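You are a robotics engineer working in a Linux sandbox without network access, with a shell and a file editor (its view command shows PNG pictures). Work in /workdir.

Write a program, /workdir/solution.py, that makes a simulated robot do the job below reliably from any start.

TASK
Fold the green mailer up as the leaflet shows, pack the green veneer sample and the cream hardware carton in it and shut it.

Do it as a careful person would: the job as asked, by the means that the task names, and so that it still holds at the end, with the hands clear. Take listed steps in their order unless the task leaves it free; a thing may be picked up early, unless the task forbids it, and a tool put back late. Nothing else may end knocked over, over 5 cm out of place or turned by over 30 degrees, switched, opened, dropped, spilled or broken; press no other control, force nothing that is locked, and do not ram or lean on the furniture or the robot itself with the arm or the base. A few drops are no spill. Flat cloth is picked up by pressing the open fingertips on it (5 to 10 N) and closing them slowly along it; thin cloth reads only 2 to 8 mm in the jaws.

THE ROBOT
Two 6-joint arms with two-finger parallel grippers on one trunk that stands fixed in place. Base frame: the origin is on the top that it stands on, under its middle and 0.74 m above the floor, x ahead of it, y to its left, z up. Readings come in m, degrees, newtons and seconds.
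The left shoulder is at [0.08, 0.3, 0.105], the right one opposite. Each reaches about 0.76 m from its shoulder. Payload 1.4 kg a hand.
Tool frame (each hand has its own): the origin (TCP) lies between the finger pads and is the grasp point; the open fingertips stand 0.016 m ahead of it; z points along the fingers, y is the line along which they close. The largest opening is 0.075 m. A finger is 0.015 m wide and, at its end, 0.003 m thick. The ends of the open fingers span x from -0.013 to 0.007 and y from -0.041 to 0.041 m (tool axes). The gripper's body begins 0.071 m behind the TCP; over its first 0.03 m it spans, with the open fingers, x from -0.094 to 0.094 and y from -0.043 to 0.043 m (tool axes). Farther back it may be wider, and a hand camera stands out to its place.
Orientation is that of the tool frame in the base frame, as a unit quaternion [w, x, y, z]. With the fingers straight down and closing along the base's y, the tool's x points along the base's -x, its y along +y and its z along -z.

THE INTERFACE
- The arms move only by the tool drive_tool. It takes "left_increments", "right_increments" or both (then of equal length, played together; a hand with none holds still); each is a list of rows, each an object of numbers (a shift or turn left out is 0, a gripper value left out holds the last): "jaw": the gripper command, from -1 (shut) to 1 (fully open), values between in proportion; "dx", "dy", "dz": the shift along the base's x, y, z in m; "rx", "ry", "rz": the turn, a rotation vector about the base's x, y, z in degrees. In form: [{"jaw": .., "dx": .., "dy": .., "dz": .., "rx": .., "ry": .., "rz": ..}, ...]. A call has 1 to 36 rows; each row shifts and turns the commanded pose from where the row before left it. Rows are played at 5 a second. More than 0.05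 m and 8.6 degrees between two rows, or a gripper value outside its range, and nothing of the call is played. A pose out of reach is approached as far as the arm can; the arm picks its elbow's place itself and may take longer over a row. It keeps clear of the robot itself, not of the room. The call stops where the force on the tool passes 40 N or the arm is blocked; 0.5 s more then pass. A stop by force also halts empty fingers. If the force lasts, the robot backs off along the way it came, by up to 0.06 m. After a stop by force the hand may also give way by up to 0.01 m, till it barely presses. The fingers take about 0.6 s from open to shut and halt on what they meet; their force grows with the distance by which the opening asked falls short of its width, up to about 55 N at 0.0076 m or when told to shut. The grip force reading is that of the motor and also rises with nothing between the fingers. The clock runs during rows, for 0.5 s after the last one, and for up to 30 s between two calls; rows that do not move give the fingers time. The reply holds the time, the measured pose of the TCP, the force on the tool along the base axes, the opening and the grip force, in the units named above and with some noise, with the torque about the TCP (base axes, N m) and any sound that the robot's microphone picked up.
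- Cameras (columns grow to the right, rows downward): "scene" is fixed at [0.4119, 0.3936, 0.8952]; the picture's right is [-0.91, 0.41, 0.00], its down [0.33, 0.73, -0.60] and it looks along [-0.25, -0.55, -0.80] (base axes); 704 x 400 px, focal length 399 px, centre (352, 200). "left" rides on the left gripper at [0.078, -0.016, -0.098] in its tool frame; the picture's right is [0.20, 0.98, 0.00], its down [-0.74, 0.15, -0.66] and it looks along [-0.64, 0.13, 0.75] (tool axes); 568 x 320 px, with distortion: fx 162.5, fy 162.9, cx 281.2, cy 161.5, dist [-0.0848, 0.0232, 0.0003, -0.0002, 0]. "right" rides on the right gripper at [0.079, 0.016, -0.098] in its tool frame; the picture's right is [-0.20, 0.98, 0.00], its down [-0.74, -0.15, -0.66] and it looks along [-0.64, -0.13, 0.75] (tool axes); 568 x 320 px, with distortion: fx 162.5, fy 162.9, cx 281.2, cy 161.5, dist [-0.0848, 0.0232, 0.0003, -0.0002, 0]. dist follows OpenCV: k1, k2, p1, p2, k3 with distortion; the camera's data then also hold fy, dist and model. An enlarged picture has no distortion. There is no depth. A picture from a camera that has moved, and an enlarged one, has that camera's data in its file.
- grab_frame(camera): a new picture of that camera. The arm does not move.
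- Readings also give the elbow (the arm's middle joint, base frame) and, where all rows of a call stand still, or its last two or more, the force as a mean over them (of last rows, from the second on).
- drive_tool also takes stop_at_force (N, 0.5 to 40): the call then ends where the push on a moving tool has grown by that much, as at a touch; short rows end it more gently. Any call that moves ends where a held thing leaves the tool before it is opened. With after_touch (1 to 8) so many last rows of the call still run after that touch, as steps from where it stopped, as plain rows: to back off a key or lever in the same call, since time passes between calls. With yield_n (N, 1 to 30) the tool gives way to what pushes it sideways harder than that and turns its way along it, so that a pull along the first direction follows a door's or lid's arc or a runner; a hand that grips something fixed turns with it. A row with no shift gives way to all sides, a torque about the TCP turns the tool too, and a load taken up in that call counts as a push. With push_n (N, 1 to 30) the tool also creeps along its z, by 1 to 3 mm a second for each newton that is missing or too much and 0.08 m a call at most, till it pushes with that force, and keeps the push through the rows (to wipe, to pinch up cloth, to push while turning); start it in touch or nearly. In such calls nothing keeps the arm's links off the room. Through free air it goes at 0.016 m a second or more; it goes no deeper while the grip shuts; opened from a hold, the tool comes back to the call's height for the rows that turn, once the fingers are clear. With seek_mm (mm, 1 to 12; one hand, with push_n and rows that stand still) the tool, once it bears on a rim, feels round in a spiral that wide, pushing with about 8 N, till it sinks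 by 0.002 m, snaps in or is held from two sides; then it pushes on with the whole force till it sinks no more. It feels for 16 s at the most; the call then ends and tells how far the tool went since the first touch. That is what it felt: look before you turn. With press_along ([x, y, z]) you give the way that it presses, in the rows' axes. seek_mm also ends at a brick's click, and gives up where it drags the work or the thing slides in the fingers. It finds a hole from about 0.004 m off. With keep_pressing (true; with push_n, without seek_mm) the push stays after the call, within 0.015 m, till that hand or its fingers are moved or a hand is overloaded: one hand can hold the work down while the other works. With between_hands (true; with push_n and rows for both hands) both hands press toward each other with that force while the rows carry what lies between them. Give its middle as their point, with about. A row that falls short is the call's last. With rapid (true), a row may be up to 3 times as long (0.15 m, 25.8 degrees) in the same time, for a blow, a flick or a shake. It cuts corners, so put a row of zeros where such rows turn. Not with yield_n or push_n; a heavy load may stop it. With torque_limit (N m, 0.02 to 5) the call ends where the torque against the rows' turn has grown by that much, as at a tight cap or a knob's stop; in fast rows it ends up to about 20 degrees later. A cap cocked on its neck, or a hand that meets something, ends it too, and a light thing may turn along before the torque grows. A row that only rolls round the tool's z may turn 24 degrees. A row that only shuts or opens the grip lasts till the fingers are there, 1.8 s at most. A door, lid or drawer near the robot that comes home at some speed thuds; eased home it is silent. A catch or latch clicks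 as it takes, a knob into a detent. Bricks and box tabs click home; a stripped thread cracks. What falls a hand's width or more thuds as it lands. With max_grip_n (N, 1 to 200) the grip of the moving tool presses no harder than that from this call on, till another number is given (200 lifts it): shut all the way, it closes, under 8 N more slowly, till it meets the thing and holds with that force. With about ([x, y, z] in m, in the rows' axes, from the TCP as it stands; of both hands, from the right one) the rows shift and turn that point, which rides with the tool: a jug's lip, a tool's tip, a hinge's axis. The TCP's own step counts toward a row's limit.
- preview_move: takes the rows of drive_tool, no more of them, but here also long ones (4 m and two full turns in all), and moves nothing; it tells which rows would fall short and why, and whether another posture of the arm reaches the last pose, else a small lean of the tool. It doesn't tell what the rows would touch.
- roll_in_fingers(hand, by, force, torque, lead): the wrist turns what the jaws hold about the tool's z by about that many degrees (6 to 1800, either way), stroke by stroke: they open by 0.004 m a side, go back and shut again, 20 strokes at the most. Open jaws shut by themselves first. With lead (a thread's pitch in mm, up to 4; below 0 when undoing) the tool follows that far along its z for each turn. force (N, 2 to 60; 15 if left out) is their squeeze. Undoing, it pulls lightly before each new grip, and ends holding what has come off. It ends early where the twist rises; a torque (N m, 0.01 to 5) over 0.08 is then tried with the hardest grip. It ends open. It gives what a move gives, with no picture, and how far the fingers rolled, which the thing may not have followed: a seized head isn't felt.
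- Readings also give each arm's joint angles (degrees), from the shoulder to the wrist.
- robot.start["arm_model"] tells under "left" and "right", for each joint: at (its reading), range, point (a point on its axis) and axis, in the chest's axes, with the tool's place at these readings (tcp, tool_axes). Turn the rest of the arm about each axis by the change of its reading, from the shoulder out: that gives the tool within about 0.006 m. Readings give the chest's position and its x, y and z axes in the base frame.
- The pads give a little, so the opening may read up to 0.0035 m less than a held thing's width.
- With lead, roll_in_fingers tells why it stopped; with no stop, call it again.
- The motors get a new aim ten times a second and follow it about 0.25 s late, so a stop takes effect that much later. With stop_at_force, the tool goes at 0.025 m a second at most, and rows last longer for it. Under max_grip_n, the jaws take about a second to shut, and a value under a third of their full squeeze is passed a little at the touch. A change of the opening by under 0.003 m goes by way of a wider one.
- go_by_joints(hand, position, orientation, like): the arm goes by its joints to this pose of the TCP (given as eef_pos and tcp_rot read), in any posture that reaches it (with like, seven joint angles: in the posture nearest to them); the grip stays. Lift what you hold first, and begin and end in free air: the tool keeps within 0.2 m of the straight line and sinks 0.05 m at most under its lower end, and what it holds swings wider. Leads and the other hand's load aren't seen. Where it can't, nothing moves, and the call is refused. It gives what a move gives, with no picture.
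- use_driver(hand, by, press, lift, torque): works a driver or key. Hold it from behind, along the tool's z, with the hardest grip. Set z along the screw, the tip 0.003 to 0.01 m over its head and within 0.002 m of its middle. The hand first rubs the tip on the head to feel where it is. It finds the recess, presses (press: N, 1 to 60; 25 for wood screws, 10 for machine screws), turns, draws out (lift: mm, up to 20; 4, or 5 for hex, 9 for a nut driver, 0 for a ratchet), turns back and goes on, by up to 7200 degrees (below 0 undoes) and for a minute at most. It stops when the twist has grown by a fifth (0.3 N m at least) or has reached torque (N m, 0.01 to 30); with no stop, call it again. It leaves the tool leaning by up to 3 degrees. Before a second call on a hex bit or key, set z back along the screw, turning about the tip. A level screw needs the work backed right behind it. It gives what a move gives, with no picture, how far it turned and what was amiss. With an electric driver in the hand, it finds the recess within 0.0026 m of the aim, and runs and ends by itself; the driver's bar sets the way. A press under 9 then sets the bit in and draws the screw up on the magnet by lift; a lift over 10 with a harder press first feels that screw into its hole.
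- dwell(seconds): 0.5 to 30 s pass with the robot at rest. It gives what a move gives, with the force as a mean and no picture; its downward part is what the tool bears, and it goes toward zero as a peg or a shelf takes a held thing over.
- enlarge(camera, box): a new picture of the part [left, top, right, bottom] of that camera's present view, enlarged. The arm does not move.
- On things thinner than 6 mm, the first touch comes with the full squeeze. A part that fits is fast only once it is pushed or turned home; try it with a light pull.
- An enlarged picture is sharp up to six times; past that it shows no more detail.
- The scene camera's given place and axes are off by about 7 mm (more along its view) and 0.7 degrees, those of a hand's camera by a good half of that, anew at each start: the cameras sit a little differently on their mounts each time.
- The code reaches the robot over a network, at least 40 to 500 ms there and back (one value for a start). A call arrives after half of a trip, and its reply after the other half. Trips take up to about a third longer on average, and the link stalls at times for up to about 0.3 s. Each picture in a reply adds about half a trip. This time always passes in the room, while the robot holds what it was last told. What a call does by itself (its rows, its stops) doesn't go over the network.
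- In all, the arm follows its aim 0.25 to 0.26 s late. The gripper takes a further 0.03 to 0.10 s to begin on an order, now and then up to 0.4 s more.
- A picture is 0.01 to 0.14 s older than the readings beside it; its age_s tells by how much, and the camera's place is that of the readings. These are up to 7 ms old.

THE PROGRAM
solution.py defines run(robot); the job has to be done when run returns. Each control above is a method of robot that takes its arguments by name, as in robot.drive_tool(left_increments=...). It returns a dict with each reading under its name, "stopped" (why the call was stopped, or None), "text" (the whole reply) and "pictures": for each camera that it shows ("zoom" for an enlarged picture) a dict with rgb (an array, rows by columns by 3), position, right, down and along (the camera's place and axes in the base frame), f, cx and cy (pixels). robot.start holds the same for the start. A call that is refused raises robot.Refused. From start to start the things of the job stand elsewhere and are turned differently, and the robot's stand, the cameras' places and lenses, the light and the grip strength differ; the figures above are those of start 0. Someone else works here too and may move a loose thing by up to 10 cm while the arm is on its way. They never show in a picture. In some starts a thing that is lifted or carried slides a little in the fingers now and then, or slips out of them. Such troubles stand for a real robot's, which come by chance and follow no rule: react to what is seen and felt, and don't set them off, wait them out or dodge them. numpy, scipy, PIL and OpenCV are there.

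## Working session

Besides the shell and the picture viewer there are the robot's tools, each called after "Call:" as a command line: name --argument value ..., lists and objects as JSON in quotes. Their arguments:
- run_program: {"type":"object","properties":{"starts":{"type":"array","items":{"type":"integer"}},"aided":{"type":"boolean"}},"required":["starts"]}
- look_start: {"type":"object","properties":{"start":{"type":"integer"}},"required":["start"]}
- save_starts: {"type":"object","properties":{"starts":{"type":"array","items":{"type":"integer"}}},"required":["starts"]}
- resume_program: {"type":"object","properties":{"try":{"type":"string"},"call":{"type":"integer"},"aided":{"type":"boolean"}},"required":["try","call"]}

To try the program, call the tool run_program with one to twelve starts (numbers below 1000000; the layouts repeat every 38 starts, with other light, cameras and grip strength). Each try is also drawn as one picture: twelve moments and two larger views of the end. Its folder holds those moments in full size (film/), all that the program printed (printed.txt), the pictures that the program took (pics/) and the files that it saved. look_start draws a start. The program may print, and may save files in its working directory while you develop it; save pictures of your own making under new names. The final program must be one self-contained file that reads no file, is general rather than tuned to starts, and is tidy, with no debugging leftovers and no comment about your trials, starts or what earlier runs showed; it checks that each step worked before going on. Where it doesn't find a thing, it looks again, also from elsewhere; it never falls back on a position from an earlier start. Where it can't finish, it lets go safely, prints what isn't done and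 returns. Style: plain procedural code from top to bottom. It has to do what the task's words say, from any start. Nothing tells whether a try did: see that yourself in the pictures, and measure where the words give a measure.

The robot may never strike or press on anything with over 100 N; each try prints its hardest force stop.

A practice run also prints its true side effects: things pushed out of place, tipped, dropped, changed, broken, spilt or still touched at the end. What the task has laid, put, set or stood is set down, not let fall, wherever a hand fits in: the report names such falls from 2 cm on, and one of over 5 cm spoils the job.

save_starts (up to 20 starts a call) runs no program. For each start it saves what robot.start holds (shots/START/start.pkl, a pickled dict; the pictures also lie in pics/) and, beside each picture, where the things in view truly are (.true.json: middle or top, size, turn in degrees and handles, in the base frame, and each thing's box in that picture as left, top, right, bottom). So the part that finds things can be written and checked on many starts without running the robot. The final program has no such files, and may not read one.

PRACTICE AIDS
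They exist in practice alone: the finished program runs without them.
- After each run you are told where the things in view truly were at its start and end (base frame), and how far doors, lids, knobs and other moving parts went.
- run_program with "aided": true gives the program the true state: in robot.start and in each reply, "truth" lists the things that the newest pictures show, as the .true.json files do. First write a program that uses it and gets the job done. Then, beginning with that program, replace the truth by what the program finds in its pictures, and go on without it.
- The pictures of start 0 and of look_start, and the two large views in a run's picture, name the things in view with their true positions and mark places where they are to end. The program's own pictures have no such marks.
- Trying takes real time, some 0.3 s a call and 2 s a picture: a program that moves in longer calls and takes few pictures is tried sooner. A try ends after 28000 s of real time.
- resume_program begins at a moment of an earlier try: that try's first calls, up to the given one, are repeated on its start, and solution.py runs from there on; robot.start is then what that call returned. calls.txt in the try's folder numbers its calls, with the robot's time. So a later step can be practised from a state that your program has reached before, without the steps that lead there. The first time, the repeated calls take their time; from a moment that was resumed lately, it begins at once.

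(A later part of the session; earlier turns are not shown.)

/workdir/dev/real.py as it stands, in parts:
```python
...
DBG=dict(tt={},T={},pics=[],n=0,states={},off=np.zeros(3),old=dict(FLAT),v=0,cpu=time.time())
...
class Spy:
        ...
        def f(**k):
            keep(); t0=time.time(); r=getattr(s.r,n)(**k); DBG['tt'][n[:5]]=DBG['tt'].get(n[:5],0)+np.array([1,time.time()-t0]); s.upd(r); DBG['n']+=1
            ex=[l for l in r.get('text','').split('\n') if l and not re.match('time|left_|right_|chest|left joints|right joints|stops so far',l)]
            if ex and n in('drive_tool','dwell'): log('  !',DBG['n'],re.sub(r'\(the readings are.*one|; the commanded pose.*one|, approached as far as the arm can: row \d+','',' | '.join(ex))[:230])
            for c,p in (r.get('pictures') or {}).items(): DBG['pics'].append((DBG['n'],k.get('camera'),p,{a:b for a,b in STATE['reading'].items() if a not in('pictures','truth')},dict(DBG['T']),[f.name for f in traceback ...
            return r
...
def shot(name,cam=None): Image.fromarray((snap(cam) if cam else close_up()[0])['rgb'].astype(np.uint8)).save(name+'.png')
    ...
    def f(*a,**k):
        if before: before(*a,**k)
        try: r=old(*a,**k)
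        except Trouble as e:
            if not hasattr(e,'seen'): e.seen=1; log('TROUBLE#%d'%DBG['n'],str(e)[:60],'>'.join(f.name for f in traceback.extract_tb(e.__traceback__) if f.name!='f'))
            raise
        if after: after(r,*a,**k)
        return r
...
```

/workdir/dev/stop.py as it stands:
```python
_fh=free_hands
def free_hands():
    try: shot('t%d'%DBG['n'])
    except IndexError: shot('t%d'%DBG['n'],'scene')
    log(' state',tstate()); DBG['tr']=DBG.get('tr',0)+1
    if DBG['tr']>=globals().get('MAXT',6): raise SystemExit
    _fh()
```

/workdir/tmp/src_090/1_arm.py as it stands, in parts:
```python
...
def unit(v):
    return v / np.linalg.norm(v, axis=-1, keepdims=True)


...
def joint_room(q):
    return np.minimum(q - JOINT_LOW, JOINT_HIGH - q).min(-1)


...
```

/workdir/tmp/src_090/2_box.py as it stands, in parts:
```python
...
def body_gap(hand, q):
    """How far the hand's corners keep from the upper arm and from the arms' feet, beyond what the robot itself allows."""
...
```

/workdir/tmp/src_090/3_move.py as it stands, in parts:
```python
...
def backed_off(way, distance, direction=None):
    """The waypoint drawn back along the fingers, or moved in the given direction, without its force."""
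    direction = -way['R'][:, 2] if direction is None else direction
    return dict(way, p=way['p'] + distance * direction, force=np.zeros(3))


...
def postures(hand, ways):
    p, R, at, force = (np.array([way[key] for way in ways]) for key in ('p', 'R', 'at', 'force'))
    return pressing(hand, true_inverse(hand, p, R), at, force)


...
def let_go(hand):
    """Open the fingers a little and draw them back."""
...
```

View /workdir/tmp/a.png

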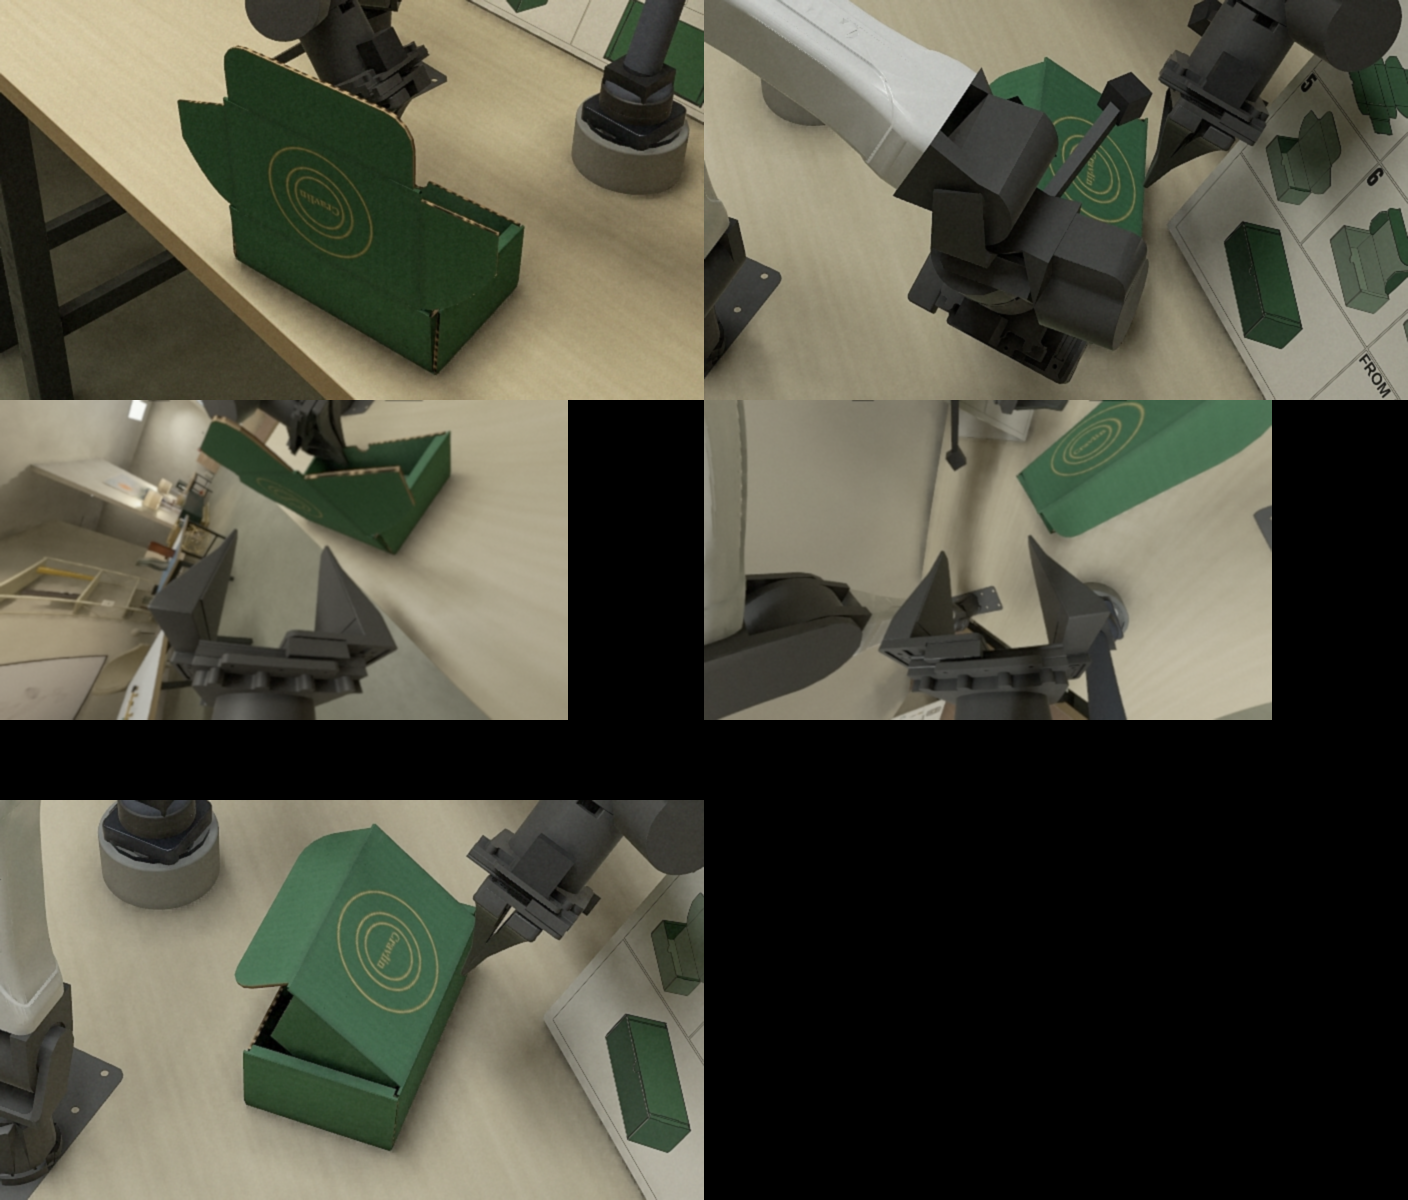

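```bash
cd /workdir && for d in runs/08[0-9]* runs/090*; do a=$(grep -c "^>.*fold_wing" $d/log.txt 2>/dev/null); b=$(grep -c "^>.*shut_lid" $d/log.txt 2>/dev/null); c=$(grep -c "^>.*lay_lid" $d/log.txt 2>/dev/null); [ "$a$b" != "00" ] && echo -n "${d#runs/}:w$a,l$c,s$b "; done; echo; grep -n "def in_front" -A5 src/5_folds.py; cat dev/slow.py; for d in runs/08[6-9]* runs/090*; do grep -A6 "^>.*shut_lid" $d/log.txt | head -7 | grep -E " l#|sh.*T=" | tr -s ' ' | tr '\n' ' ' ; grep -B1 "^>.*shut_lid" $d/log.txt | head -1; done
```

```text
083_start10:w4,l1,s1 083_start13:w2,l1,s1 083_start17:w2,l1,s1 083_start18:w4,l1,s1 083_start9:w2,l1,s1 084_start10:w1,l0,s0 086_start11:w2,l1,s1 086_start22:w2,l1,s1 089_start20:w3,l1,s1 089_start21:w3,l1,s1 089_start24:w2,l1,s1 089_start53:w2,l1,s2 089_start63:w5,l1,s1 089_start65:w2,l1,s1 090_start16:w5,l0,s0 090_start29:w2,l1,s1 090_start3:w2,l1,s1 090_start30:w2,l1,s1 090_start32:w2,l1,s1 090_start44:w3,l1,s1 090_start45:w6,l1,s1 090_start50:w2,l1,s1 090_start75:w2,l1,s5 
217:def in_front(v, z, lean, push_v=0, push_z=0, out=35):
218-    """Shut fingers on the mailer's middle line (mm), leant out to the + side and by lean toward the lid."""
219-    axes = rot(X, -lean) @ leaning(out + max(0, z - 120) / 5, 0, 0)
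220-    return step(np.array([5, v, z]) / 1000, axes, 0, 0, (0, push_v, push_z), 0.015)
221-
222-
_mh=move_hands
def move_hands(paths,rest=0,**k):
    if not any(f.name in SLOW for f in traceback.extract_stack()): return _mh(paths,rest,**k)
    n=len(list(paths.values())[0])
    for i in range(n):
        if SHOTS: shot('s%03d'%DBG['n'])
        _mh({h:w[i:i+1] for h,w in paths.items()},rest*(i==n-1),**k)
 .472 sh978 l[-1 -1 -4]F[-1 0 0]w0 L=91 T=88  l#476 l 0.87 M27,-10,-105 e3,-1,0   l#464 l 0.88 M27,-10,-101 e-1,-1,0 
 .483 sh978 l[ 0 -1 -4]F[0 0 0]w0 L=91 T=88 t+=92  l#487 l 0.89 M23,3,-104 e0,0,-1   l#475 l 0.92 M23,3,-102 e0,0,-1 
 .532 sh997 l[-2 2 -2]F[-1 0 -1]w0 L=91 T=88  l#536 l 0.87 M26,2,-107 e0,2,0 ~t+20 ~w-70  l#524 l 0.86 M25,2,-104 e0,1,1  ~t+20 ~w-70
 .463 sh997 l[ 1 1 -3]F[ 0 0 -1]w0 F=89 L=91 T=88  l#467 l 0.83 M22,-3,-89 e4,-2,1 ~w-61  l#455 l 0.86 M22,-4,-85 e0,-2,0  ~w-60
 .472 sh997 r[ 0 -1 -3]F[-1 -1 0]w0 L=92 T=88  l#478 r 0.91 M26,1,-93 e1,1,0   l#464 r 0.94 M26,1,-97 e-2,0,0 
 .561 sh997 r[1 0 0]F[ 1 1 -1]w0 L=92 T=88  l#565 r 0.81 M20,-7,-78 e2,2,0 ~L80  l#553 r 0.77 M20,-7,-82 e2,2,-1 
 .608 sh997 l[-1 5 -2]F[ 1 0 -1]w0 L=91 T=88  l#612 l 0.68 M19,4,-116 e-3,1,-1 ~w+107  l#600 l 0.79 M19,4,-114 e-6,3,0  ~L51 ~w+107
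 .579 sh997 r[-1 -1 -2]F[0 0 0]w0 L=91 T=88  l#583 r 0.92 M21,-7,-77 e3,3,0   l#571 r 0.88 M21,-7,-79 e0,1,0 
 .523 sh039 r[-1 -1 -3]F[ 0 0 -1]w0 F=90 L=92 T=88  l#532 r 0.87 M25,-5,-82 e0,2,-1   l#515 r 0.87 M25,-4,-86 e0,1,0  ~L50
 .585 sh039 l[ 1 1 -1]F[1 0 0]w0 L=92 T=88  l#589 l 0.89 M23,-6,-93 e-1,-2,1   l#577 l 0.87 M23,-6,-89 e-6,0,0  ~L49
 .460 sh039 r[ 2 -1 -2]F[ 0 0 -2]w0 F=89 L=91 T=88  l#464 r 0.84 M22,-0,-71 e2,2,0   l#452 r 0.83 M22,0,-74 e-3,0,0 
 .470 sh039 l[-1 -1 -3]F[ 0 0 -2]w0 F=90 L=92 T=88  l#476 l 0.89 M21,1,-105 e1,0,0   l#462 l 0.88 M20,1,-101 e2,-2,0 
 .581 sh039 l[ 1 -1 -5]F[ 0 -1 -1]w0 L=92 T=88  l#585 l 0.76 M24,-10,-99 e-3,-2,1   l#573 l 0.87 M24,-10,-95 e-1,-1,1 
 .590 sh039 r[ 1 -2 -2]F[ 0 0 -1]w0 L=91 T=88  l#594 r 0.71 M21,-4,-75 e1,0,0 ~w+109  l#582 r 0.70 M21,-4,-78 e-1,-1,0  ~w+109
 .573 sh039 l[-2 0 -5]F[ 0 0 -1]w0 L=92 T=88  l#579 l 0.85 M21,-8,-93 e3,1,-1   l#565 l 0.88 M21,-8,-89 e3,2,0 
 .580 sh039 r[-2 -2 -2]F[0 0 1]w0 F=91 L=54 T=73  l#586 r 0.85 M23,-8,-82 e-1,1,0 T=67  l#572 r 0.85 M23,-8,-88 e-5,1,1  ~T6
```

```bash
cd /workdir && for d in runs/083_start10 runs/083_start18 runs/089_start{20,21,63} runs/090_start{44,45}; do echo -n "${d#runs/}: "; awk '/^>.*fold_wing/{p=1} /^>.*lay_lid/{p=0} p' $d/log.txt | grep -E "^>|fo.*w[+-]=|TROUB|B=|!" | sed 's/fold_wing wing//; s/ l#[0-9]* . [0-9.]* M[-0-9,]*//' | tr -s ' ' | tr '\n' ';' ; tail -2 $d/log.txt | head -1 | cut -c1-36; done; ./lt 89 53 | tail -c 200; grep -A14 "^>.*shut_lid" runs/089_start53/log.txt | tr -s ' ' | tr '\n' ';'
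```

```text
083_start10: >#371 -; .381 fo862 l[ 1 0 -3]F[0 0 0]w6 w-=172; .382 fo864 l[ 2 2 -1]F[ 2 0 -1]w34 w-=91;>#385 +; .400 fo862 r[10 8 -2]F[5 0 1]w0 w+=18; .401 fo864 r[-3 6 -1]F[-1 0 0]w34 B=91 w+=21;>#404 +; .412 fo862 r[10 7 -3]F[5 1 2]w0 w+=20;>#416 +; .419 fo862 r[0 1 0]F[2 0 0]w6 L=4 w+=172; .420 fo864 r[-1 2 1]F[1 0 0]w34 B=86 w+=91;END#447 t1116 real2115 F90 B91 L92 T
083_start18: >#391 -; .401 fo862 l[1 0 2]F[0 0 2]w6 w-=172; .402 fo864 l[2 0 1]F[ 0 0 -1]w34 w-=92;>#405 +; .420 fo862 r[6 8 3]F[5 1 2]w0 w+=17; ! 421 the left forearm leant on something, up to 5 N; .421 fo864 r[-3 4 1]F[-1 0 0]w34 B=91;>#424 +; .432 fo862 r[5 8 1]F[4 1 2]w0 w+=20;>#436 +; .439 fo862 r[ 0 2 -1]F[2 0 1]w6 w+=172; .440 fo864 r[-2 4 0]F[-1 0 0]w34 B=85 w+=92;END#472 t1342 real2544 F89 B91 L92 T
089_start20: >#456 -; .467 fo962 l[3 0 4]F[0 1 2]w6 w-=172; .468 fo964 l[ 0 1 -1]F[ 1 1 -1]w34 L=2 w-=92;>#471 +; ! 496 the left forearm leant on something, up to 4 N; .497 fo962 r[8 3 2]F[6 0 2]w0 w+=20; ! 498 the left forearm leant on something, up to 4 N; .498 fo964 r[0 2 1]F[-1 1 1]w34 B=91;>#501 +; .510 fo962 r[ 0 1 -1]F[1 0 0]w6 w+=172; .511 fo964 r[ 1 0 -1]F[ 0 -2 -1]w34 B=86 w+=92;END#538 t1356 real2149 F89 B91 L91 T
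089_start21: >#391 +; .401 fo962 r[-1 -1 0]F[-1 1 0]w6 w+=172; .402 fo964 r[-1 1 1]F[0 0 1]w34 w+=92;>#405 -; .420 fo962 l[-7 5 3]F[-5 2 2]w0 w-=19; .421 fo964 l[1 2 1]F[0 1 0]w34 B=91;>#427 -; .436 fo962 l[-1 0 0]F[-2 1 0]w6 w-=172; .437 fo964 l[0 2 1]F[ 0 -1 0]w34 B=87 w-=92;END#469 t1186 real1883 F89 B91 L91 T
089_start63: >#506 -; .519 fo962 l[1 3 0]F[-1 -1 -1]w0 B=91 L=6 w-=15;>#525 -;>#533 -; .537 fo962 l[2 4 1]F[ 1 0 -1]w0 w-=20;>#541 -; .545 fo962 l[ 0 5 -1]F[-1 0 0]w6 w-=172; .546 fo964 l[1 4 1]F[1 1 1]w34 B=84 w-=92;>#554 +; .574 fo962 r[-2 2 0]F[1 0 1]w6 w+=172; .575 fo964 r[-2 -2 -2]F[-1 0 0]w34 w+=92;END#614 t1449 real2328 F89 B91 L91 T
090_start44: >#515 +; .526 fo004 r[10 3 -4]F[4 0 2]w0 B=91 w+=18;>#530 +; .534 fo004 r[-1 -1 0]F[ 0 0 -1]w6 L=4 w+=172; .535 fo006 r[-2 1 2]F[ 0 -1 0]w34 B=86 w+=93;>#538 -; .554 fo004 l[ 3 -1 1]F[ 1 0 -1]w6 L=2 w-=172; .555 fo006 l[3 0 3]F[1 0 1]w34 w-=93;END#587 t1456 real2421 F90 B91 L92 T
090_start45: >#478 +; .489 fo004 r[-1 1 2]F[0 1 0]w0 B=91 L=4 w+=14;>#496 +; .500 fo004 r[4 4 0]F[2 0 1]w0 w+=19;>#510 +; .514 fo004 r[0 0 0]F[0 1 0]w6 B=88 w+=172; .515 fo006 r[0 0 1]F[0 0 1]w34 w+=92;>#518 -; .534 fo004 l[-5 2 -1]F[-4 0 2]w0 L=4 w-=18; .535 fo006 l[ 2 1 -1]F[0 0 0]w34 B=91;>#538 -; .549 fo004 l[-4 4 2]F[-5 2 1]w0 w-=21;>#559 -; .563 fo004 l[ 2 0 -1]F[1 0 1]w7 w-=172; .564 fo006 l[ 3 -1 1]F[1 0 1]w34 B=88 w-=92;END#596 t1518 real2687 F89 B91 L91 T
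 #284rofiwao+ ! 331 heard: click, click #336stw- #349rosewao- ! 368 heard: click, click #372sewao- #382sewao+ #403puin #445puin #497fowiw+ #512fowiw- #532lali #553shli #565shli END#578 t1464 real2322
>#553 shut_lid ; .555 sh995 r[2 0 0]F[0 1 1]w0 L=85; .557 sh996 l[0 1 0]F[1 1 1]w0 ; .561 sh997 r[1 0 0]F[ 1 1 -1]w0 L=92 T=88; .562 sh998 l[-1 -1 2]F[-1 -2 -1]w0 ; l#565 r 0.81 M20,-7,-78 e2,2,0 ~L80;>#565 shut_lid ; .568 sh995 r[-1 -1 2]F[0 1 0]w0 ; .570 sh996 l[2 1 4]F[0 0 2]w0 ; .572 sh997 r[-1 0 -1]F[-1 0 0]w0 ; .573 sh998 l[ 0 0 -2]F[-2 -1 -1]w0 ; l#576 r 0.75 M19,-7,-76 e3,2,0 ;END#578 t1464 real2322 F90 B90 L92 T87 o+90 t+88 i+91 fe+90 be+90 w+92 o-90 t-87 i-92 fe-90 be-90 w-92;cpu198 go_by 6:10 drive 381:1844 grab_ 108:136 enlar 75:79 dwell 8:15;
```

```bash
cd /workdir && ./ed <<'E'
sub('2',"[89, -19, -108, 1]]","[89, -19, -108, 12]]")
sub('3',"""    for distance in (0.07, 0.04, 0.02, 0):
        away = backed_off(way, distance, unit(Z - 2 * way['R'][:, 2]))
        if joint_room(postures(hand, [away])[0]) > 0:
""","""    for distance, along in product((0.07, 0.04, 0.02, 0), (2, 0)):
        away = backed_off(way, distance, unit(Z - along * way['R'][:, 2]))
        here, there = postures(hand, [way, away])
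        if joint_room(there) > 0 and body_gap(hand, there) >= min(0.015, body_gap(hand, here)):
""")
sub('9',"""        except Trouble:
            let_go(hand)
""","""        except Trouble:
            with suppress(Trouble):
                let_go(hand)
""")
sub('5',"((-72, 72, -25), (-70, 125, -20), (-34, 125, -15), (-38","((-92, 72, -20), (-88, 132, -20), (-34, 135, -15), (-38")
E
cat src/7_look.py | sed -n '/^def rest/,$p'; echo "MAXT=12; SLOW=['fold_wing','shut_lid']; SHOTS=False" > tmp/x.py; (timeout 560 python3 dev/plan.py 28 37 3 16 > tmp/plan.txt 2>&1; cut -c1-600 tmp/plan.txt)
```

```text
def rest(hand):
    """Take the hand out of the way; where the other hand bars its way and holds nothing, that one goes first."""
    if abs(STATE['command'][hand] - STATE['rest'][hand]).max() > 3:
        barred = not STATE['hold'] and not route(hand, STATE['rest'][hand], OPEN)
        for arm in [OTHER[hand]] * barred + [hand]:
            travel(arm, way_at(arm, STATE['rest'][arm]))


def viewpoints(hand, target, farthest=0.45, steepest=60):
    """Some postures in free air from which the hand's camera sees the target past the fingers."""
    distance, heading, tilt, roll, aside = STATE['chance'].uniform([farthest / 2 + 0.01, 0, 0, 0, -30], [farthest, 360, steepest, 360, 30], (6000, 5)).T
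    sight = rot(Z, heading) @ rot(Y, tilt) @ rot(Z, roll) @ tool_axes(-Z, X)
    R = sight @ rot(X, aside) @ rot(Y, 14)
    q = true_inverse(hand, target - distance[:, None] * sight[:, :, 2] - R @ STATE['mount'][hand][0], R)
    q = q[joint_room(q) > 8][:600]
    gaps = arm_gaps(hand, q, OPEN, STATE['box'], arm_balls(OTHER[hand], joints(OTHER[hand]), OPEN))
    return q[(gaps > np.clip(gaps.max(0, initial=0) - 0.005, 0.005, 0.025)).all(1)][:80]


def imagined(hand, q):
    """The hand's camera as it would be in the posture."""
    balls = np.vstack([POST, arm_balls(hand, q, OPEN), arm_balls(OTHER[hand], joints(OTHER[hand]), OPEN)])
    return hand_camera(dict(STATE['camera'][hand], q=q, robot=balls))


def insight(cam, free):
    """How much a picture from the camera would tell about the free values."""
    frames = panel_frames(STATE['box'])
    outline = outline_in_view(frames, cam)
    J = np.hstack(edge_motion(frames, cam, list(free), *outline)) * np.r_[list(free.values()), cam['sigma']] / slack(cam, outline[1])[:, None]
    return -np.log(np.diag(np.linalg.inv(0.05 * J.T @ J + np.eye(J.shape[1])))[:len(free)] + 0.002).sum()


def go_to_best(hand, q, scores):
    for i in np.argsort(scores)[::-1][:6]:
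        if route(hand, q[i], OPEN):
            return travel(hand, way_at(hand, q[i]))
    raise Trouble('the %s hand finds no place to look from' % hand)


def mailer_views(hand):
    return viewpoints(hand, put(np.array([[0, 0.01, 0.05 * sin(STATE['box']['back'])]]), box_pose())[0])


def close_up():
    """The scene camera's enlarged picture of the mailer, in a list that is empty where it is out of view."""
    cam = dict(STATE['camera']['scene'], p=STATE['scene'][0], R=STATE['scene'][1])
    uv, size = project(cam, rim_points(panel_frames(STATE['box']))), cam['rgb'].shape[1::-1]
    low, high = np.clip([uv.min(0) - 22, uv.max(0) + 22], 0, size).astype(int).tolist()
    if min(np.subtract(high, low)) < 30:
        return []
    return [view_of('scene', STATE['robot'].enlarge(camera='scene', box=low + high)['pictures']['zoom'])]


def measure(cams, unsure=()):
    """Fit the mailer to the pictures; the unsure panels may stand at any angle. Gives how well the pictures agree."""
    free = dict({name: 8 if name in unsure else 2 for name in NAMES[1:] if abs(STATE['box'][name]) > 3 or name in unsure + ('lid',)},
                x=0.006, y=0.006, yaw=2.5)
    before, best = STATE['box'], -1
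    for names, far in ((unsure, False), (unsure + POSE, False), (unsure + POSE, True), (tuple(free), False)):
        box, fitted, _ = fit_box(match_green(before, cams, names, far), cams, free, (10, 6, 4, 3, 3))
        if agreement(fitted) > best:
            STATE['box'], best = box, agreement(fitted)
        if best > 0.7 and names != unsure:
            break
    return best


def look(*unsure, hand=None):
    """Measure the mailer with a free hand's camera; where the picture does not agree, look again from elsewhere."""
    hand = OTHER[STATE['hold'][0]] if STATE['hold'] else hand or nearer_hand(box_pose())
    free, cams, before = dict(dict.fromkeys(unsure, 15), x=0.006, y=0.006, yaw=2.5), [], STATE['box']
    for enough in (0.68, 0.62, 0.5):
        q = mailer_views(hand)
        away = abs(q - STATE['command'][hand]).max(1, initial=0)
        merits = [insight(imagined(hand, posture), free) for posture in q] + np.minimum(away, 90) / (15 if cams else -60)
        with suppress(Trouble):
            go_to_best(hand, q, merits)
        cams = [snap(hand)] + cams + close_up() * (not cams)
        STATE['box'] = before
        share = measure(cams, unsure)
        if share > enough:
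            return
        if share < 0.4:
            STATE['box'] = before
    raise Trouble('the mailer does not look as expected')


def mailer_moved(hand):
    """Take a quick look from where the hand is: has somebody moved the mailer?"""
    before, pose = STATE['box'], box_pose()
    share = measure([snap(hand)] + close_up())
    moved = share > 0.5 and (abs(wrapped(box_pose() - pose)) > [0.012, 0.012, 6]).any()
    STATE['box'] = lying_at(box_pose() if moved else pose, before)
    if share < 0.3:
        raise Trouble('the mailer is not where it was')
    return moved


def nearer_hand(place):
    return 'left' if place[1] > 0 else 'right'


def fit_sighting(cam):
    """The mailer, the camera and its doubt, fitted to a picture from a wrist that may be several degrees off; or None."""
    for pitch, lean in ((0, 0), (6, 0), (-6, 0), (0, 5), (0, -5), (6, 5), (6, -5), (-6, 5), (-6, -5)):
        trial = hand_camera(dict(cam, q=cam['q'] + [0, 0, 0, pitch, lean, 0], sigma=[0.01] * 3 + [4] * 3))
        box = match_green(STATE['box'], [trial], POSE)
        box, (fitted,), doubt = fit_box(box, [trial], dict(front=4 if box['front'] > 3 else 0.1, back=0.1))
        if agreement([fitted]) > 0.6:
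            return box, fitted, doubt[2:, 2:]
    return None


def calibrate(hand, count):
    """Look at the mailer from several postures, to find it and the arm's errors."""
    enough = len(STATE['sightings']) + count
    for _ in range(count + 4):
        used = [cam['q'] for cam, *_ in STATE['sightings'] if cam['name'] == hand]
        q = mailer_views(hand)
        sight = np.array([len(outline_in_view(panel_frames(STATE['box']), imagined(hand, posture))[0]) for posture in q])
        novelty = np.min([np.linalg.norm((q - old) * [1, 1, 1, 1, 1, 0.5], axis=1) for old in used + [joints(hand)]], 0)
        with suppress(Trouble):
            go_to_best(hand, q, sight * novelty ** bool(used))
        cam = snap(hand)
        sighting = fit_sighting(cam)
        if sighting:
            box, fitted, doubt = sighting
            R, t = panel_frames(box)['base']
            STATE['sightings'].append((cam, len(STATE['places']) - 1, (fitted['p'] - t) @ R, R.T @ fitted['R'], doubt))
            STATE['places'] = list(solve_errors(STATE['sightings'], STATE['places']))
            STATE['box'] = lying_at(STATE['places'][-1], box)
        if len(STATE['sightings']) == enough:
            return
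    raise Trouble('the %s hand does not see the mailer well' % hand)


def find_mailer():
    """Find the blank and the leaflet, then set the arms' and the scene camera's errors right."""
    STATE['camera'] = {name: view_of(name, picture) for name, picture in STATE['robot'].start['pictures'].items()}
    blanks, leaflets = [], []
    for turn in range(2):
        cam = snap('scene') if turn else STATE['camera']['scene']
        blanks.append(find_blank(cam))
        seen, score = max(blanks, key=lambda found: found[1])
        leaflets.append(find_leaflet(cam, seen))
        STATE.update(box=lying_at(seen, FLAT), leaflet=max(leaflets, key=lambda found: found[1])[0], places=[seen])
        STATE['table'] = find_table([cam, STATE['camera']['scene']])
        for hand in SIDE:
            choose_rest(hand)
        for hand in SIDE:
            with suppress(Trouble):
                rest(hand)
    if score < 0.25:
        raise Trouble('the mailer is not in view')
    close = close_up()
    for hand in (nearer_hand(seen), OTHER[nearer_hand(seen)]):
        calibrate(hand, 5)
        rest(hand)
    R, t = panel_frames(match_green(lying_at(seen, FLAT), close, POSE))['base']
    turn = rot(Z, STATE['box']['yaw']) @ R.T
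    p = box_pose() * [1, 1, 0] + turn @ (cam['p'] - t)
    fitted = fit_box(STATE['box'], [dict(close[0], p=p, R=turn @ cam['R'], pivot=p, sigma=[0.007] * 3 + [0.7] * 3)], {})[1][0]
    STATE['scene'] = fitted['p'], fitted['R']
    cams = [dict(view, p=fitted['p'], R=fitted['R']) for view in (cam, STATE['camera']['scene'])]
    STATE['leaflet'] = max((find_leaflet(view, box_pose()) for view in cams), key=lambda found: found[1])[0]
    STATE['table'] = find_table(cams + [hand_camera(view) for view, *_ in STATE['sightings']])
    for hand in SIDE:
        choose_rest(hand)


def in_sight(cam, points):
    """Which points on the table the camera sees well."""
    uv, ray = project(cam, points), points - cam['p']
    sharp = cam['fx'] * -ray[:, 2] / (ray * ray).sum(1) > 220
    within = (ray @ cam['R'][:, 2] > 0.05) & (uv > 12).all(1) & (uv < np.subtract(cam['rgb'].shape[1::-1], 12)).all(1)
    return sharp & within & ~hidden_by(cam['robot'], cam['p'], points) & (panel_hits(panel_frames(STATE['box']), cam['p'], points) > 1).all(0)


def well_in_sight(cam, points):
    """Which points the camera sees along with what lies round them."""
    around = points[:, None] + 0.035 * np.array([0 * X, X, Y, -X, -Y])
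    return in_sight(cam, around.reshape(-1, 3)).reshape(-1, 5).all(1)


def locate(name, hand=None):
    """Look for the item, first where it was last seen, till two pictures agree on where it lies."""
    release()
    spots = lattice(np.arange(-0.3, 0.8, 0.02), np.arange(-0.9, 0.9, 0.02), [0.016])
    reach = np.min([np.linalg.norm(spots - foot_of(arm), axis=1) for arm in SIDE], 0)
    spots = spots[(on_table(spots) > -0.05) & (leaflet_distance(spots) > 0.01) & (reach < 0.76) & (reach > 0.08)
                  & (card_distance(panel_frames(STATE['box']), spots) > 0.015)]
    for other in set(STATE['items']) - {name}:
        spots = spots[np.linalg.norm(spots[:, :2] - STATE['items'][other][:2], axis=1) > 0.06]
    unseen = spots[(on_table(spots) > 0) & (seen_from('leaflet', spots)[1] < 0.05)]
    guess = STATE['items'].get(name, STATE['last seen'].get(name))
    near = box_pose() + rot(Z, STATE['leaflet'][2]) @ [0.38 if name == 'hardware carton' else -0.38, 0.06, 0] if guess is None else guess
    for _ in range(20):
        if guess is None and not len(unseen):
            break
        target = unseen[np.linalg.norm(unseen[:, :2] - near[:2], axis=1).argmin()] if guess is None else guess * [1, 1, 0]
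        eye = hand if hand and guess is not None else nearer_hand(target)
        q = viewpoints(eye, target) if guess is None else viewpoints(eye, target, 0.33, 55)
        if guess is None:
            wanted = unseen[np.argsort(np.linalg.norm(unseen - target, axis=1))[:300:2]]
            unseen = unseen[np.linalg.norm(unseen - target, axis=1) > 0.03]
        else:
            wanted = put(lattice(np.linspace(-0.06, 0.06, 7), np.linspace(-0.03, 0.03, 5), [0.016]), guess)
        try:
            go_to_best(eye, q, [well_in_sight(imagined(eye, posture), wanted).sum() for posture in q])
        except Trouble:
            guess = None
            continue
        cam = snap(eye)
        unseen = unseen[~well_in_sight(cam, unseen)]
        found = find_item(cam, name, spots[in_sight(cam, spots)])
        if found is not None and guess is not None and np.hypot(*(found - guess)[:2]) < 0.012 and abs(sin(found[2] - guess[2])) < 0.15:
            STATE['items'][name] = STATE['last seen'][name] = np.r_[found[:2], found[2] + 180 * round((guess[2] - found[2]) / 180)]
            return
        guess = found
    raise Trouble('the %s is not to be found' % name)


def see_packed(name, hand):
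    """Look into the mailer, and count the item as packed if the veneer's pattern or the carton's cream shows at its height."""
    top = CARD + sum(ITEMS[item][2] for item in STATE['packed'] + [name])
    points = put(lattice(np.linspace(-0.035, 0.035, 24), np.linspace(-0.015, 0.015, 8), [top]), box_pose())
    q = viewpoints(hand, points.mean(0), 0.36, 50)
    go_to_best(hand, q, [in_sight(imagined(hand, posture), points).sum() - abs(posture - joints(hand)).max() / 7 for posture in q])
    cam = snap(hand)
    red, green, blue = np.moveaxis(np.log(cam['rgb'] + 15), -1, 0)
    if name == 'veneer sample':
        like = abs(cv2.GaussianBlur(green, (0, 0), 1) - cv2.GaussianBlur(green, (0, 0), 3)) > 0.02
    else:
        like = (green - red < 0.06) & (red - blue > 0.035)
    seen = sample(like.astype(np.float32), project(cam, points[None]))[0, in_sight(cam, points)]
    if len(seen) > 20 and seen.mean() > 0.35:
        STATE['packed'].append(name)


28 OK L48 drag3(2,2) orde:l8(27,2,-90)125 firs:l8(27,2,-90)125 firs:l8(27,2,-90)125; 37 OK L63 plac:l3(27,-45,-72)-85 drag3(4,-4) plac:l3(27,-45,-72)-85 plac:l3(29,-45,-72)-85 orde:r7(23,-4,-78)100 flap:r7(23,-4,-78)100 orde:r1(32,-18,-102)125 firs:r1(32,-18,-102)125 firs:r1(32,-18,-102)125 drag16(2,0); 16 OK L47 drag17(6,-4); 3 OK L64 plac:l3(30,-37,-54)-85 drag17(-2,-2) drag3(2,-4) plac:l3(27,-45,-72)-85 plac:l2(29,-45,-72)-85 orde:r7(12,11,-72)125 orde:r1(32,-30,-132)125 orde:r1(32,-18,-102)125 firs:r1(32,-18,-102)125 firs:r1(32,-18,-102)125; 
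```

```bash
cd /workdir && cat > dev/slow.py <<'E'
_mh=move_hands
def move_hands(paths,rest=0,**k):
    if not any(f.name in SLOW for f in traceback.extract_stack()) or any(f.name in ('bring','take_hold') for f in traceback.extract_stack()): return _mh(paths,rest,**k)
    n=len(list(paths.values())[0]); s=3 if len(paths)>1 else 1
    for i in range(0,n,s):
        if SHOTS: shot('s%03d'%DBG['n'])
        _mh({h:w[i:i+s] for h,w in paths.items()},rest*(i>=n-s),**k)
E
./mk dev/real.py dev/stop.py dev/slow.py tmp/x.py; rm -rf tmp/src_091; cp -r src tmp/src_091
```

```text
(no output)
```

Call:
run_program --starts '[75,16,28,45,63,21,6,15,27,36,10,18]' --aided true

```text
start 75: the program ran to its end; ended at 956 s after 445 calls; force stops 1, the hardest at 40 N; side effects: none; picture: runs/091_start75/film.png
truly, at the start (base frame, m): green mailer middle [0.236, -0.37, 0.002], turned -35.0 degrees; green veneer sample middle [0.214, -0.043, 0.008], turned 22.0 degrees; green mailer inside top [0.238, -0.367, 0.003], turned -35.0 degrees; cream hardware carton middle [0.568, -0.326, 0.009], turned -171.0 degrees; green mailer right front ear middle [0.284, -0.509, 0.002], turned to -0.0 degrees (shut 90.0, open 0.0); green mailer front wall middle [0.186, -0.441, 0.002], turned to 0.0 degrees (shut 90.0, open 0.0); green mailer right outer wall middle [0.341, -0.445, 0.002], turned to -0.0 degrees (shut 90.0, open 0.0); green mailer right wall top middle [0.369, -0.464, 0.002], turned to 0.0 degrees (shut 90.0, open 0.0); green mailer right inner wall middle [0.396, -0.483, 0.002], turned to 0.0 degrees (shut 90.0, open 0.0); green mailer left front ear middle [0.089, -0.37, 0.002], turned to -0.0 degrees (shut 90.0, open 0.0); green mailer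 right back ear middle [0.383, -0.369, 0.002], turned to 0.0 degrees (shut 90.0, open 0.0); green mailer left outer wall middle [0.131, -0.295, 0.002], turned to -0.0 degrees (shut 90.0, open 0.0); green mailer back wall middle [0.286, -0.299, 0.002], turned to -0.0 degrees (shut 90.0, open 0.0); green mailer left wall top middle [0.103, -0.276, 0.002], turned to 0.0 degrees (shut 90.0, open 0.0); green mailer left inner wall middle [0.076, -0.256, 0.002], turned to 0.0 degrees (shut 90.0, open 0.0); leaflet middle [0.566, -0.071, 0.133], turned -43.0 degrees
truly, at the end (base frame, m): green mailer middle [0.306, -0.185, 0.002], turned -103.0 degrees; green veneer sample middle [0.466, -0.692, 0.008], turned -45.0 degrees; green mailer inside top [0.31, -0.186, 0.003], turned -103.0 degrees; cream hardware carton middle [0.62, -0.392, 0.009], turned -180.0 degrees; green mailer right inner wall middle [0.273, -0.331, 0.085], turned to 1.2 degrees (shut 90.0, open 0.0); green mailer right wall top middle [0.277, -0.315, 0.056], turned to 2.7 degrees (shut 90.0, open 0.0); green mailer right front ear middle [0.236, -0.271, 0.039], turned to 81.7 degrees (shut 90.0, open 0.0); green mailer right outer wall middle [0.281, -0.297, 0.027], turned to 57.2 degrees (shut 90.0, open 0.0); green mailer right back ear middle [0.344, -0.3, 0.039], turned to 70.3 degrees (shut 90.0, open 0.0); green mailer left inner wall middle [0.339, -0.036, 0.083], turned to 1.1 degrees (shut 90.0, open 0.0); green mailer right lid wing middle [0.421, -0.323, 0.08], turned to 0.3 degrees (shut 90.0, open 0.0); green mailer left wall top middle [0.335, -0.054, 0.055], turned to 1.2 degrees (shut 90.0, open 0.0); green mailer left front ear middle [0.279, -0.077, 0.039], turned to 78.2 degrees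 (shut 90.0, open 0.0); green mailer left outer wall middle [0.331, -0.072, 0.027], turned to 55.4 degrees (shut 90.0, open 0.0); green mailer front wall middle [0.236, -0.17, 0.028], turned to 60.8 degrees (shut 90.0, open 0.0); green mailer lid middle [0.444, -0.216, 0.08], turned to 1.6 degrees (shut 90.0, open 0.0)
truly, parts that move: green mailer right front ear turns from 90 (shut) to 0 (open) degrees: -0 at the start, -0 to 81.8 on the way, 81.7 at the end; green mailer front wall turns from 90 (shut) to 0 (open) degrees: 0 at the start, 0 to 90.7 on the way, 60.8 at the end; green mailer right outer wall turns from 90 (shut) to 0 (open) degrees: -0 at the start, -0.1 to 57.9 on the way, 57.2 at the end; green mailer right wall top turns from 90 (shut) to 0 (open) degrees: 0 at the start, -0.1 to 10.4 on the way, 2.7 at the end; green mailer right inner wall turns from 90 (shut) to 0 (open) degrees: 0 at the start, 0 to 9.6 on the way, 1.2 at the end; green mailer left front ear turns from 90 (shut) to 0 (open) degrees: -0 at the start, -4.8 to 78.4 on the way, 78.2 at the end; green mailer right back ear turns from 90 (shut) to 0 (open) degrees: 0 at the start, 0 to 70.4 on the way, 70.3 at the end; green mailer left outer wall turns from 90 (shut) to 0 (open) degrees: -0 at the start, -0.2 to 56.8 on the way, 55.4 at the end
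Raise front wall: a move was cut short.
Roll first wall: the left arm cannot reach a pose.
Roll first wall: the left arm cannot reach a pose.
Roll first wall: the left arm cannot reach a pose.
Roll first wall: the left arm cannot reach a pose.
Roll first wall: the left arm cannot reach a pose.
Stopped because the outer+ panel is not folded: the mailer is not folded up or packed or shut.

start 16: the program ran to its end; ended at 1572 s after 729 calls; force stops 0; side effects: none; picture: runs/091_start16/film.png
truly, at the start (base frame, m): green mailer middle [0.222, -0.151, 0.002], turned 102.0 degrees; green veneer sample middle [0.04, -0.478, 0.008], turned 167.0 degrees; green mailer inside top [0.218, -0.152, 0.003], turned 102.0 degrees; cream hardware carton middle [0.016, 0.163, 0.009], turned -76.0 degrees; green mailer left front ear middle [0.33, -0.251, 0.002], turned to -0.0 degrees (shut 90.0, open 0.0); green mailer left inner wall middle [0.262, -0.343, 0.002], turned to 0.0 degrees (shut 90.0, open 0.0); green mailer left wall top middle [0.255, -0.311, 0.002], turned to 0.0 degrees (shut 90.0, open 0.0); green mailer left outer wall middle [0.248, -0.278, 0.002], turned to -0.0 degrees (shut 90.0, open 0.0); green mailer front wall middle [0.307, -0.134, 0.002], turned to 0.0 degrees (shut 90.0, open 0.0); green mailer left back ear middle [0.163, -0.286, 0.002], turned to 0.0 degrees (shut 90.0, open 0.0); green mailer back wall middle [0.137, -0.169, 0.002], turned to -0.0 degrees (shut 90.0, open 0.0); green mailer right front ear middle [0.281, -0.017, 0.002], turned to -0.0 degrees (shut 90.0, open 0.0); green mailer right inner wall middle [0.182, 0.041, 0.002], turned to 0.0 degrees (shut 90.0, open 0.0); green mailer left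 lid wing middle [0.075, -0.294, 0.002], turned to 0.0 degrees (shut 90.0, open 0.0); green mailer right outer wall middle [0.196, -0.025, 0.002], turned to -0.0 degrees (shut 90.0, open 0.0); green mailer right wall top middle [0.189, 0.008, 0.002], turned to 0.0 degrees (shut 90.0, open 0.0)
truly, at the end (base frame, m): green mailer middle [0.254, 0.009, 0.002], turned -99.0 degrees; green veneer sample middle [0.258, 0.013, 0.011], turned -99.0 degrees; green mailer inside top [0.258, 0.008, 0.003], turned -99.0 degrees; cream hardware carton middle [0.252, 0.009, 0.028], turned -99.0 degrees; green mailer right lid wing middle [0.279, -0.104, 0.117], turned to 21.7 degrees (shut 90.0, open 0.0); green mailer right wall top middle [0.24, -0.085, 0.062], turned to 91.5 degrees (shut 90.0, open 0.0); green mailer left wall top middle [0.268, 0.103, 0.062], turned to 91.1 degrees (shut 90.0, open 0.0); green mailer left lid wing middle [0.293, 0.088, 0.116], turned to 98.3 degrees (shut 90.0, open 0.0); green mailer right outer wall middle [0.239, -0.089, 0.032], turned to 89.6 degrees (shut 90.0, open 0.0); green mailer right back ear middle [0.27, -0.09, 0.03], turned to 89.5 degrees (shut 90.0, open 0.0); green mailer left outer wall middle [0.269, 0.106, 0.032], turned to 89.6 degrees (shut 90.0, open 0.0); green mailer right inner wall middle [0.24, -0.082, 0.032], turned to 87.8 degrees (shut 90.0, open 0.0); green mailer right front ear middle [0.208, -0.08, 0.031], turned to 89.5 degrees (shut 90.0, open 0.0); green mailer tuck flap middle [0.295, 0.003, 0.199], turned to -1.3 degrees (shut 90.0, open 0.0); green mailer lid middle [0.303, 0.001, 0.117], turned to 4.7 degrees (shut 90.0, open 0.0); green mailer front wall middle [0.197, 0.017, 0.032], turned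 to 88.2 degrees (shut 90.0, open 0.0)
truly, parts that move: green mailer left front ear turns from 90 (shut) to 0 (open) degrees: -0 at the start, -0.3 to 97.8 on the way, 89.5 at the end; green mailer left inner wall turns from 90 (shut) to 0 (open) degrees: 0 at the start, -0.1 to 111.3 on the way, 88.2 at the end; green mailer left wall top turns from 90 (shut) to 0 (open) degrees: 0 at the start, -0.1 to 92.9 on the way, 91.1 at the end; green mailer left outer wall turns from 90 (shut) to 0 (open) degrees: -0 at the start, -0.1 to 91.6 on the way, 89.6 at the end; green mailer front wall turns from 90 (shut) to 0 (open) degrees: 0 at the start, 0 to 90.1 on the way, 88.2 at the end; green mailer left back ear turns from 90 (shut) to 0 (open) degrees: 0 at the start, 0 to 94.8 on the way, 89.5 at the end; green mailer back wall turns from 90 (shut) to 0 (open) degrees: -0 at the start, -0.5 to 91.3 on the way, 91.2 at the end; green mailer right front ear turns from 90 (shut) to 0 (open) degrees: -0 at the start, -0.1 to 89.5 on the way, 89.5 at the end
Put in: the hardware carton is not in the jaws.
Stopped because the wing+ panel is not folded: the mailer is not shut.

start 28: the program ran to its end; ended at 1175 s after 524 calls; force stops 0; side effects: none; picture: runs/091_start28/film.png
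truly, at the start (base frame, m): green mailer middle [0.212, -0.203, 0.002], turned 79.0 degrees; green veneer sample middle [0.037, -0.57, 0.008], turned -27.0 degrees; green mailer inside top [0.208, -0.202, 0.003], turned 79.0 degrees; cream hardware carton middle [0.19, 0.08, 0.009], turned 113.0 degrees; green mailer front wall middle [0.297, -0.22, 0.002], turned to 0.0 degrees (shut 90.0, open 0.0); green mailer left front ear middle [0.273, -0.337, 0.002], turned to -0.0 degrees (shut 90.0, open 0.0); green mailer right front ear middle [0.319, -0.102, 0.002], turned to -0.0 degrees (shut 90.0, open 0.0); green mailer left outer wall middle [0.187, -0.33, 0.002], turned to -0.0 degrees (shut 90.0, open 0.0); green mailer left wall top middle [0.181, -0.363, 0.002], turned to 0.0 degrees (shut 90.0, open 0.0); green mailer left inner wall middle [0.174, -0.396, 0.002], turned to 0.0 degrees (shut 90.0, open 0.0); green mailer right outer wall middle [0.237, -0.077, 0.002], turned to -0.0 degrees (shut 90.0, open 0.0); green mailer back wall middle [0.126, -0.187, 0.002], turned to -0.0 degrees (shut 90.0, open 0.0); green mailer left back ear middle [0.105, -0.305, 0.002], turned to 0.0 degrees (shut 90.0, open 0.0); green mailer right wall top middle [0.243, -0.043, 0.002], turned to 0.0 degrees (shut 90.0, open 0.0); green mailer right inner wall middle [0.249, -0.011, 0.002], turned to 0.0 degrees (shut 90.0, open 0.0); green mailer right back ear middle [0.151, -0.069, 0.002], turned to 0.0 degrees (shut 90.0, open 0.0)
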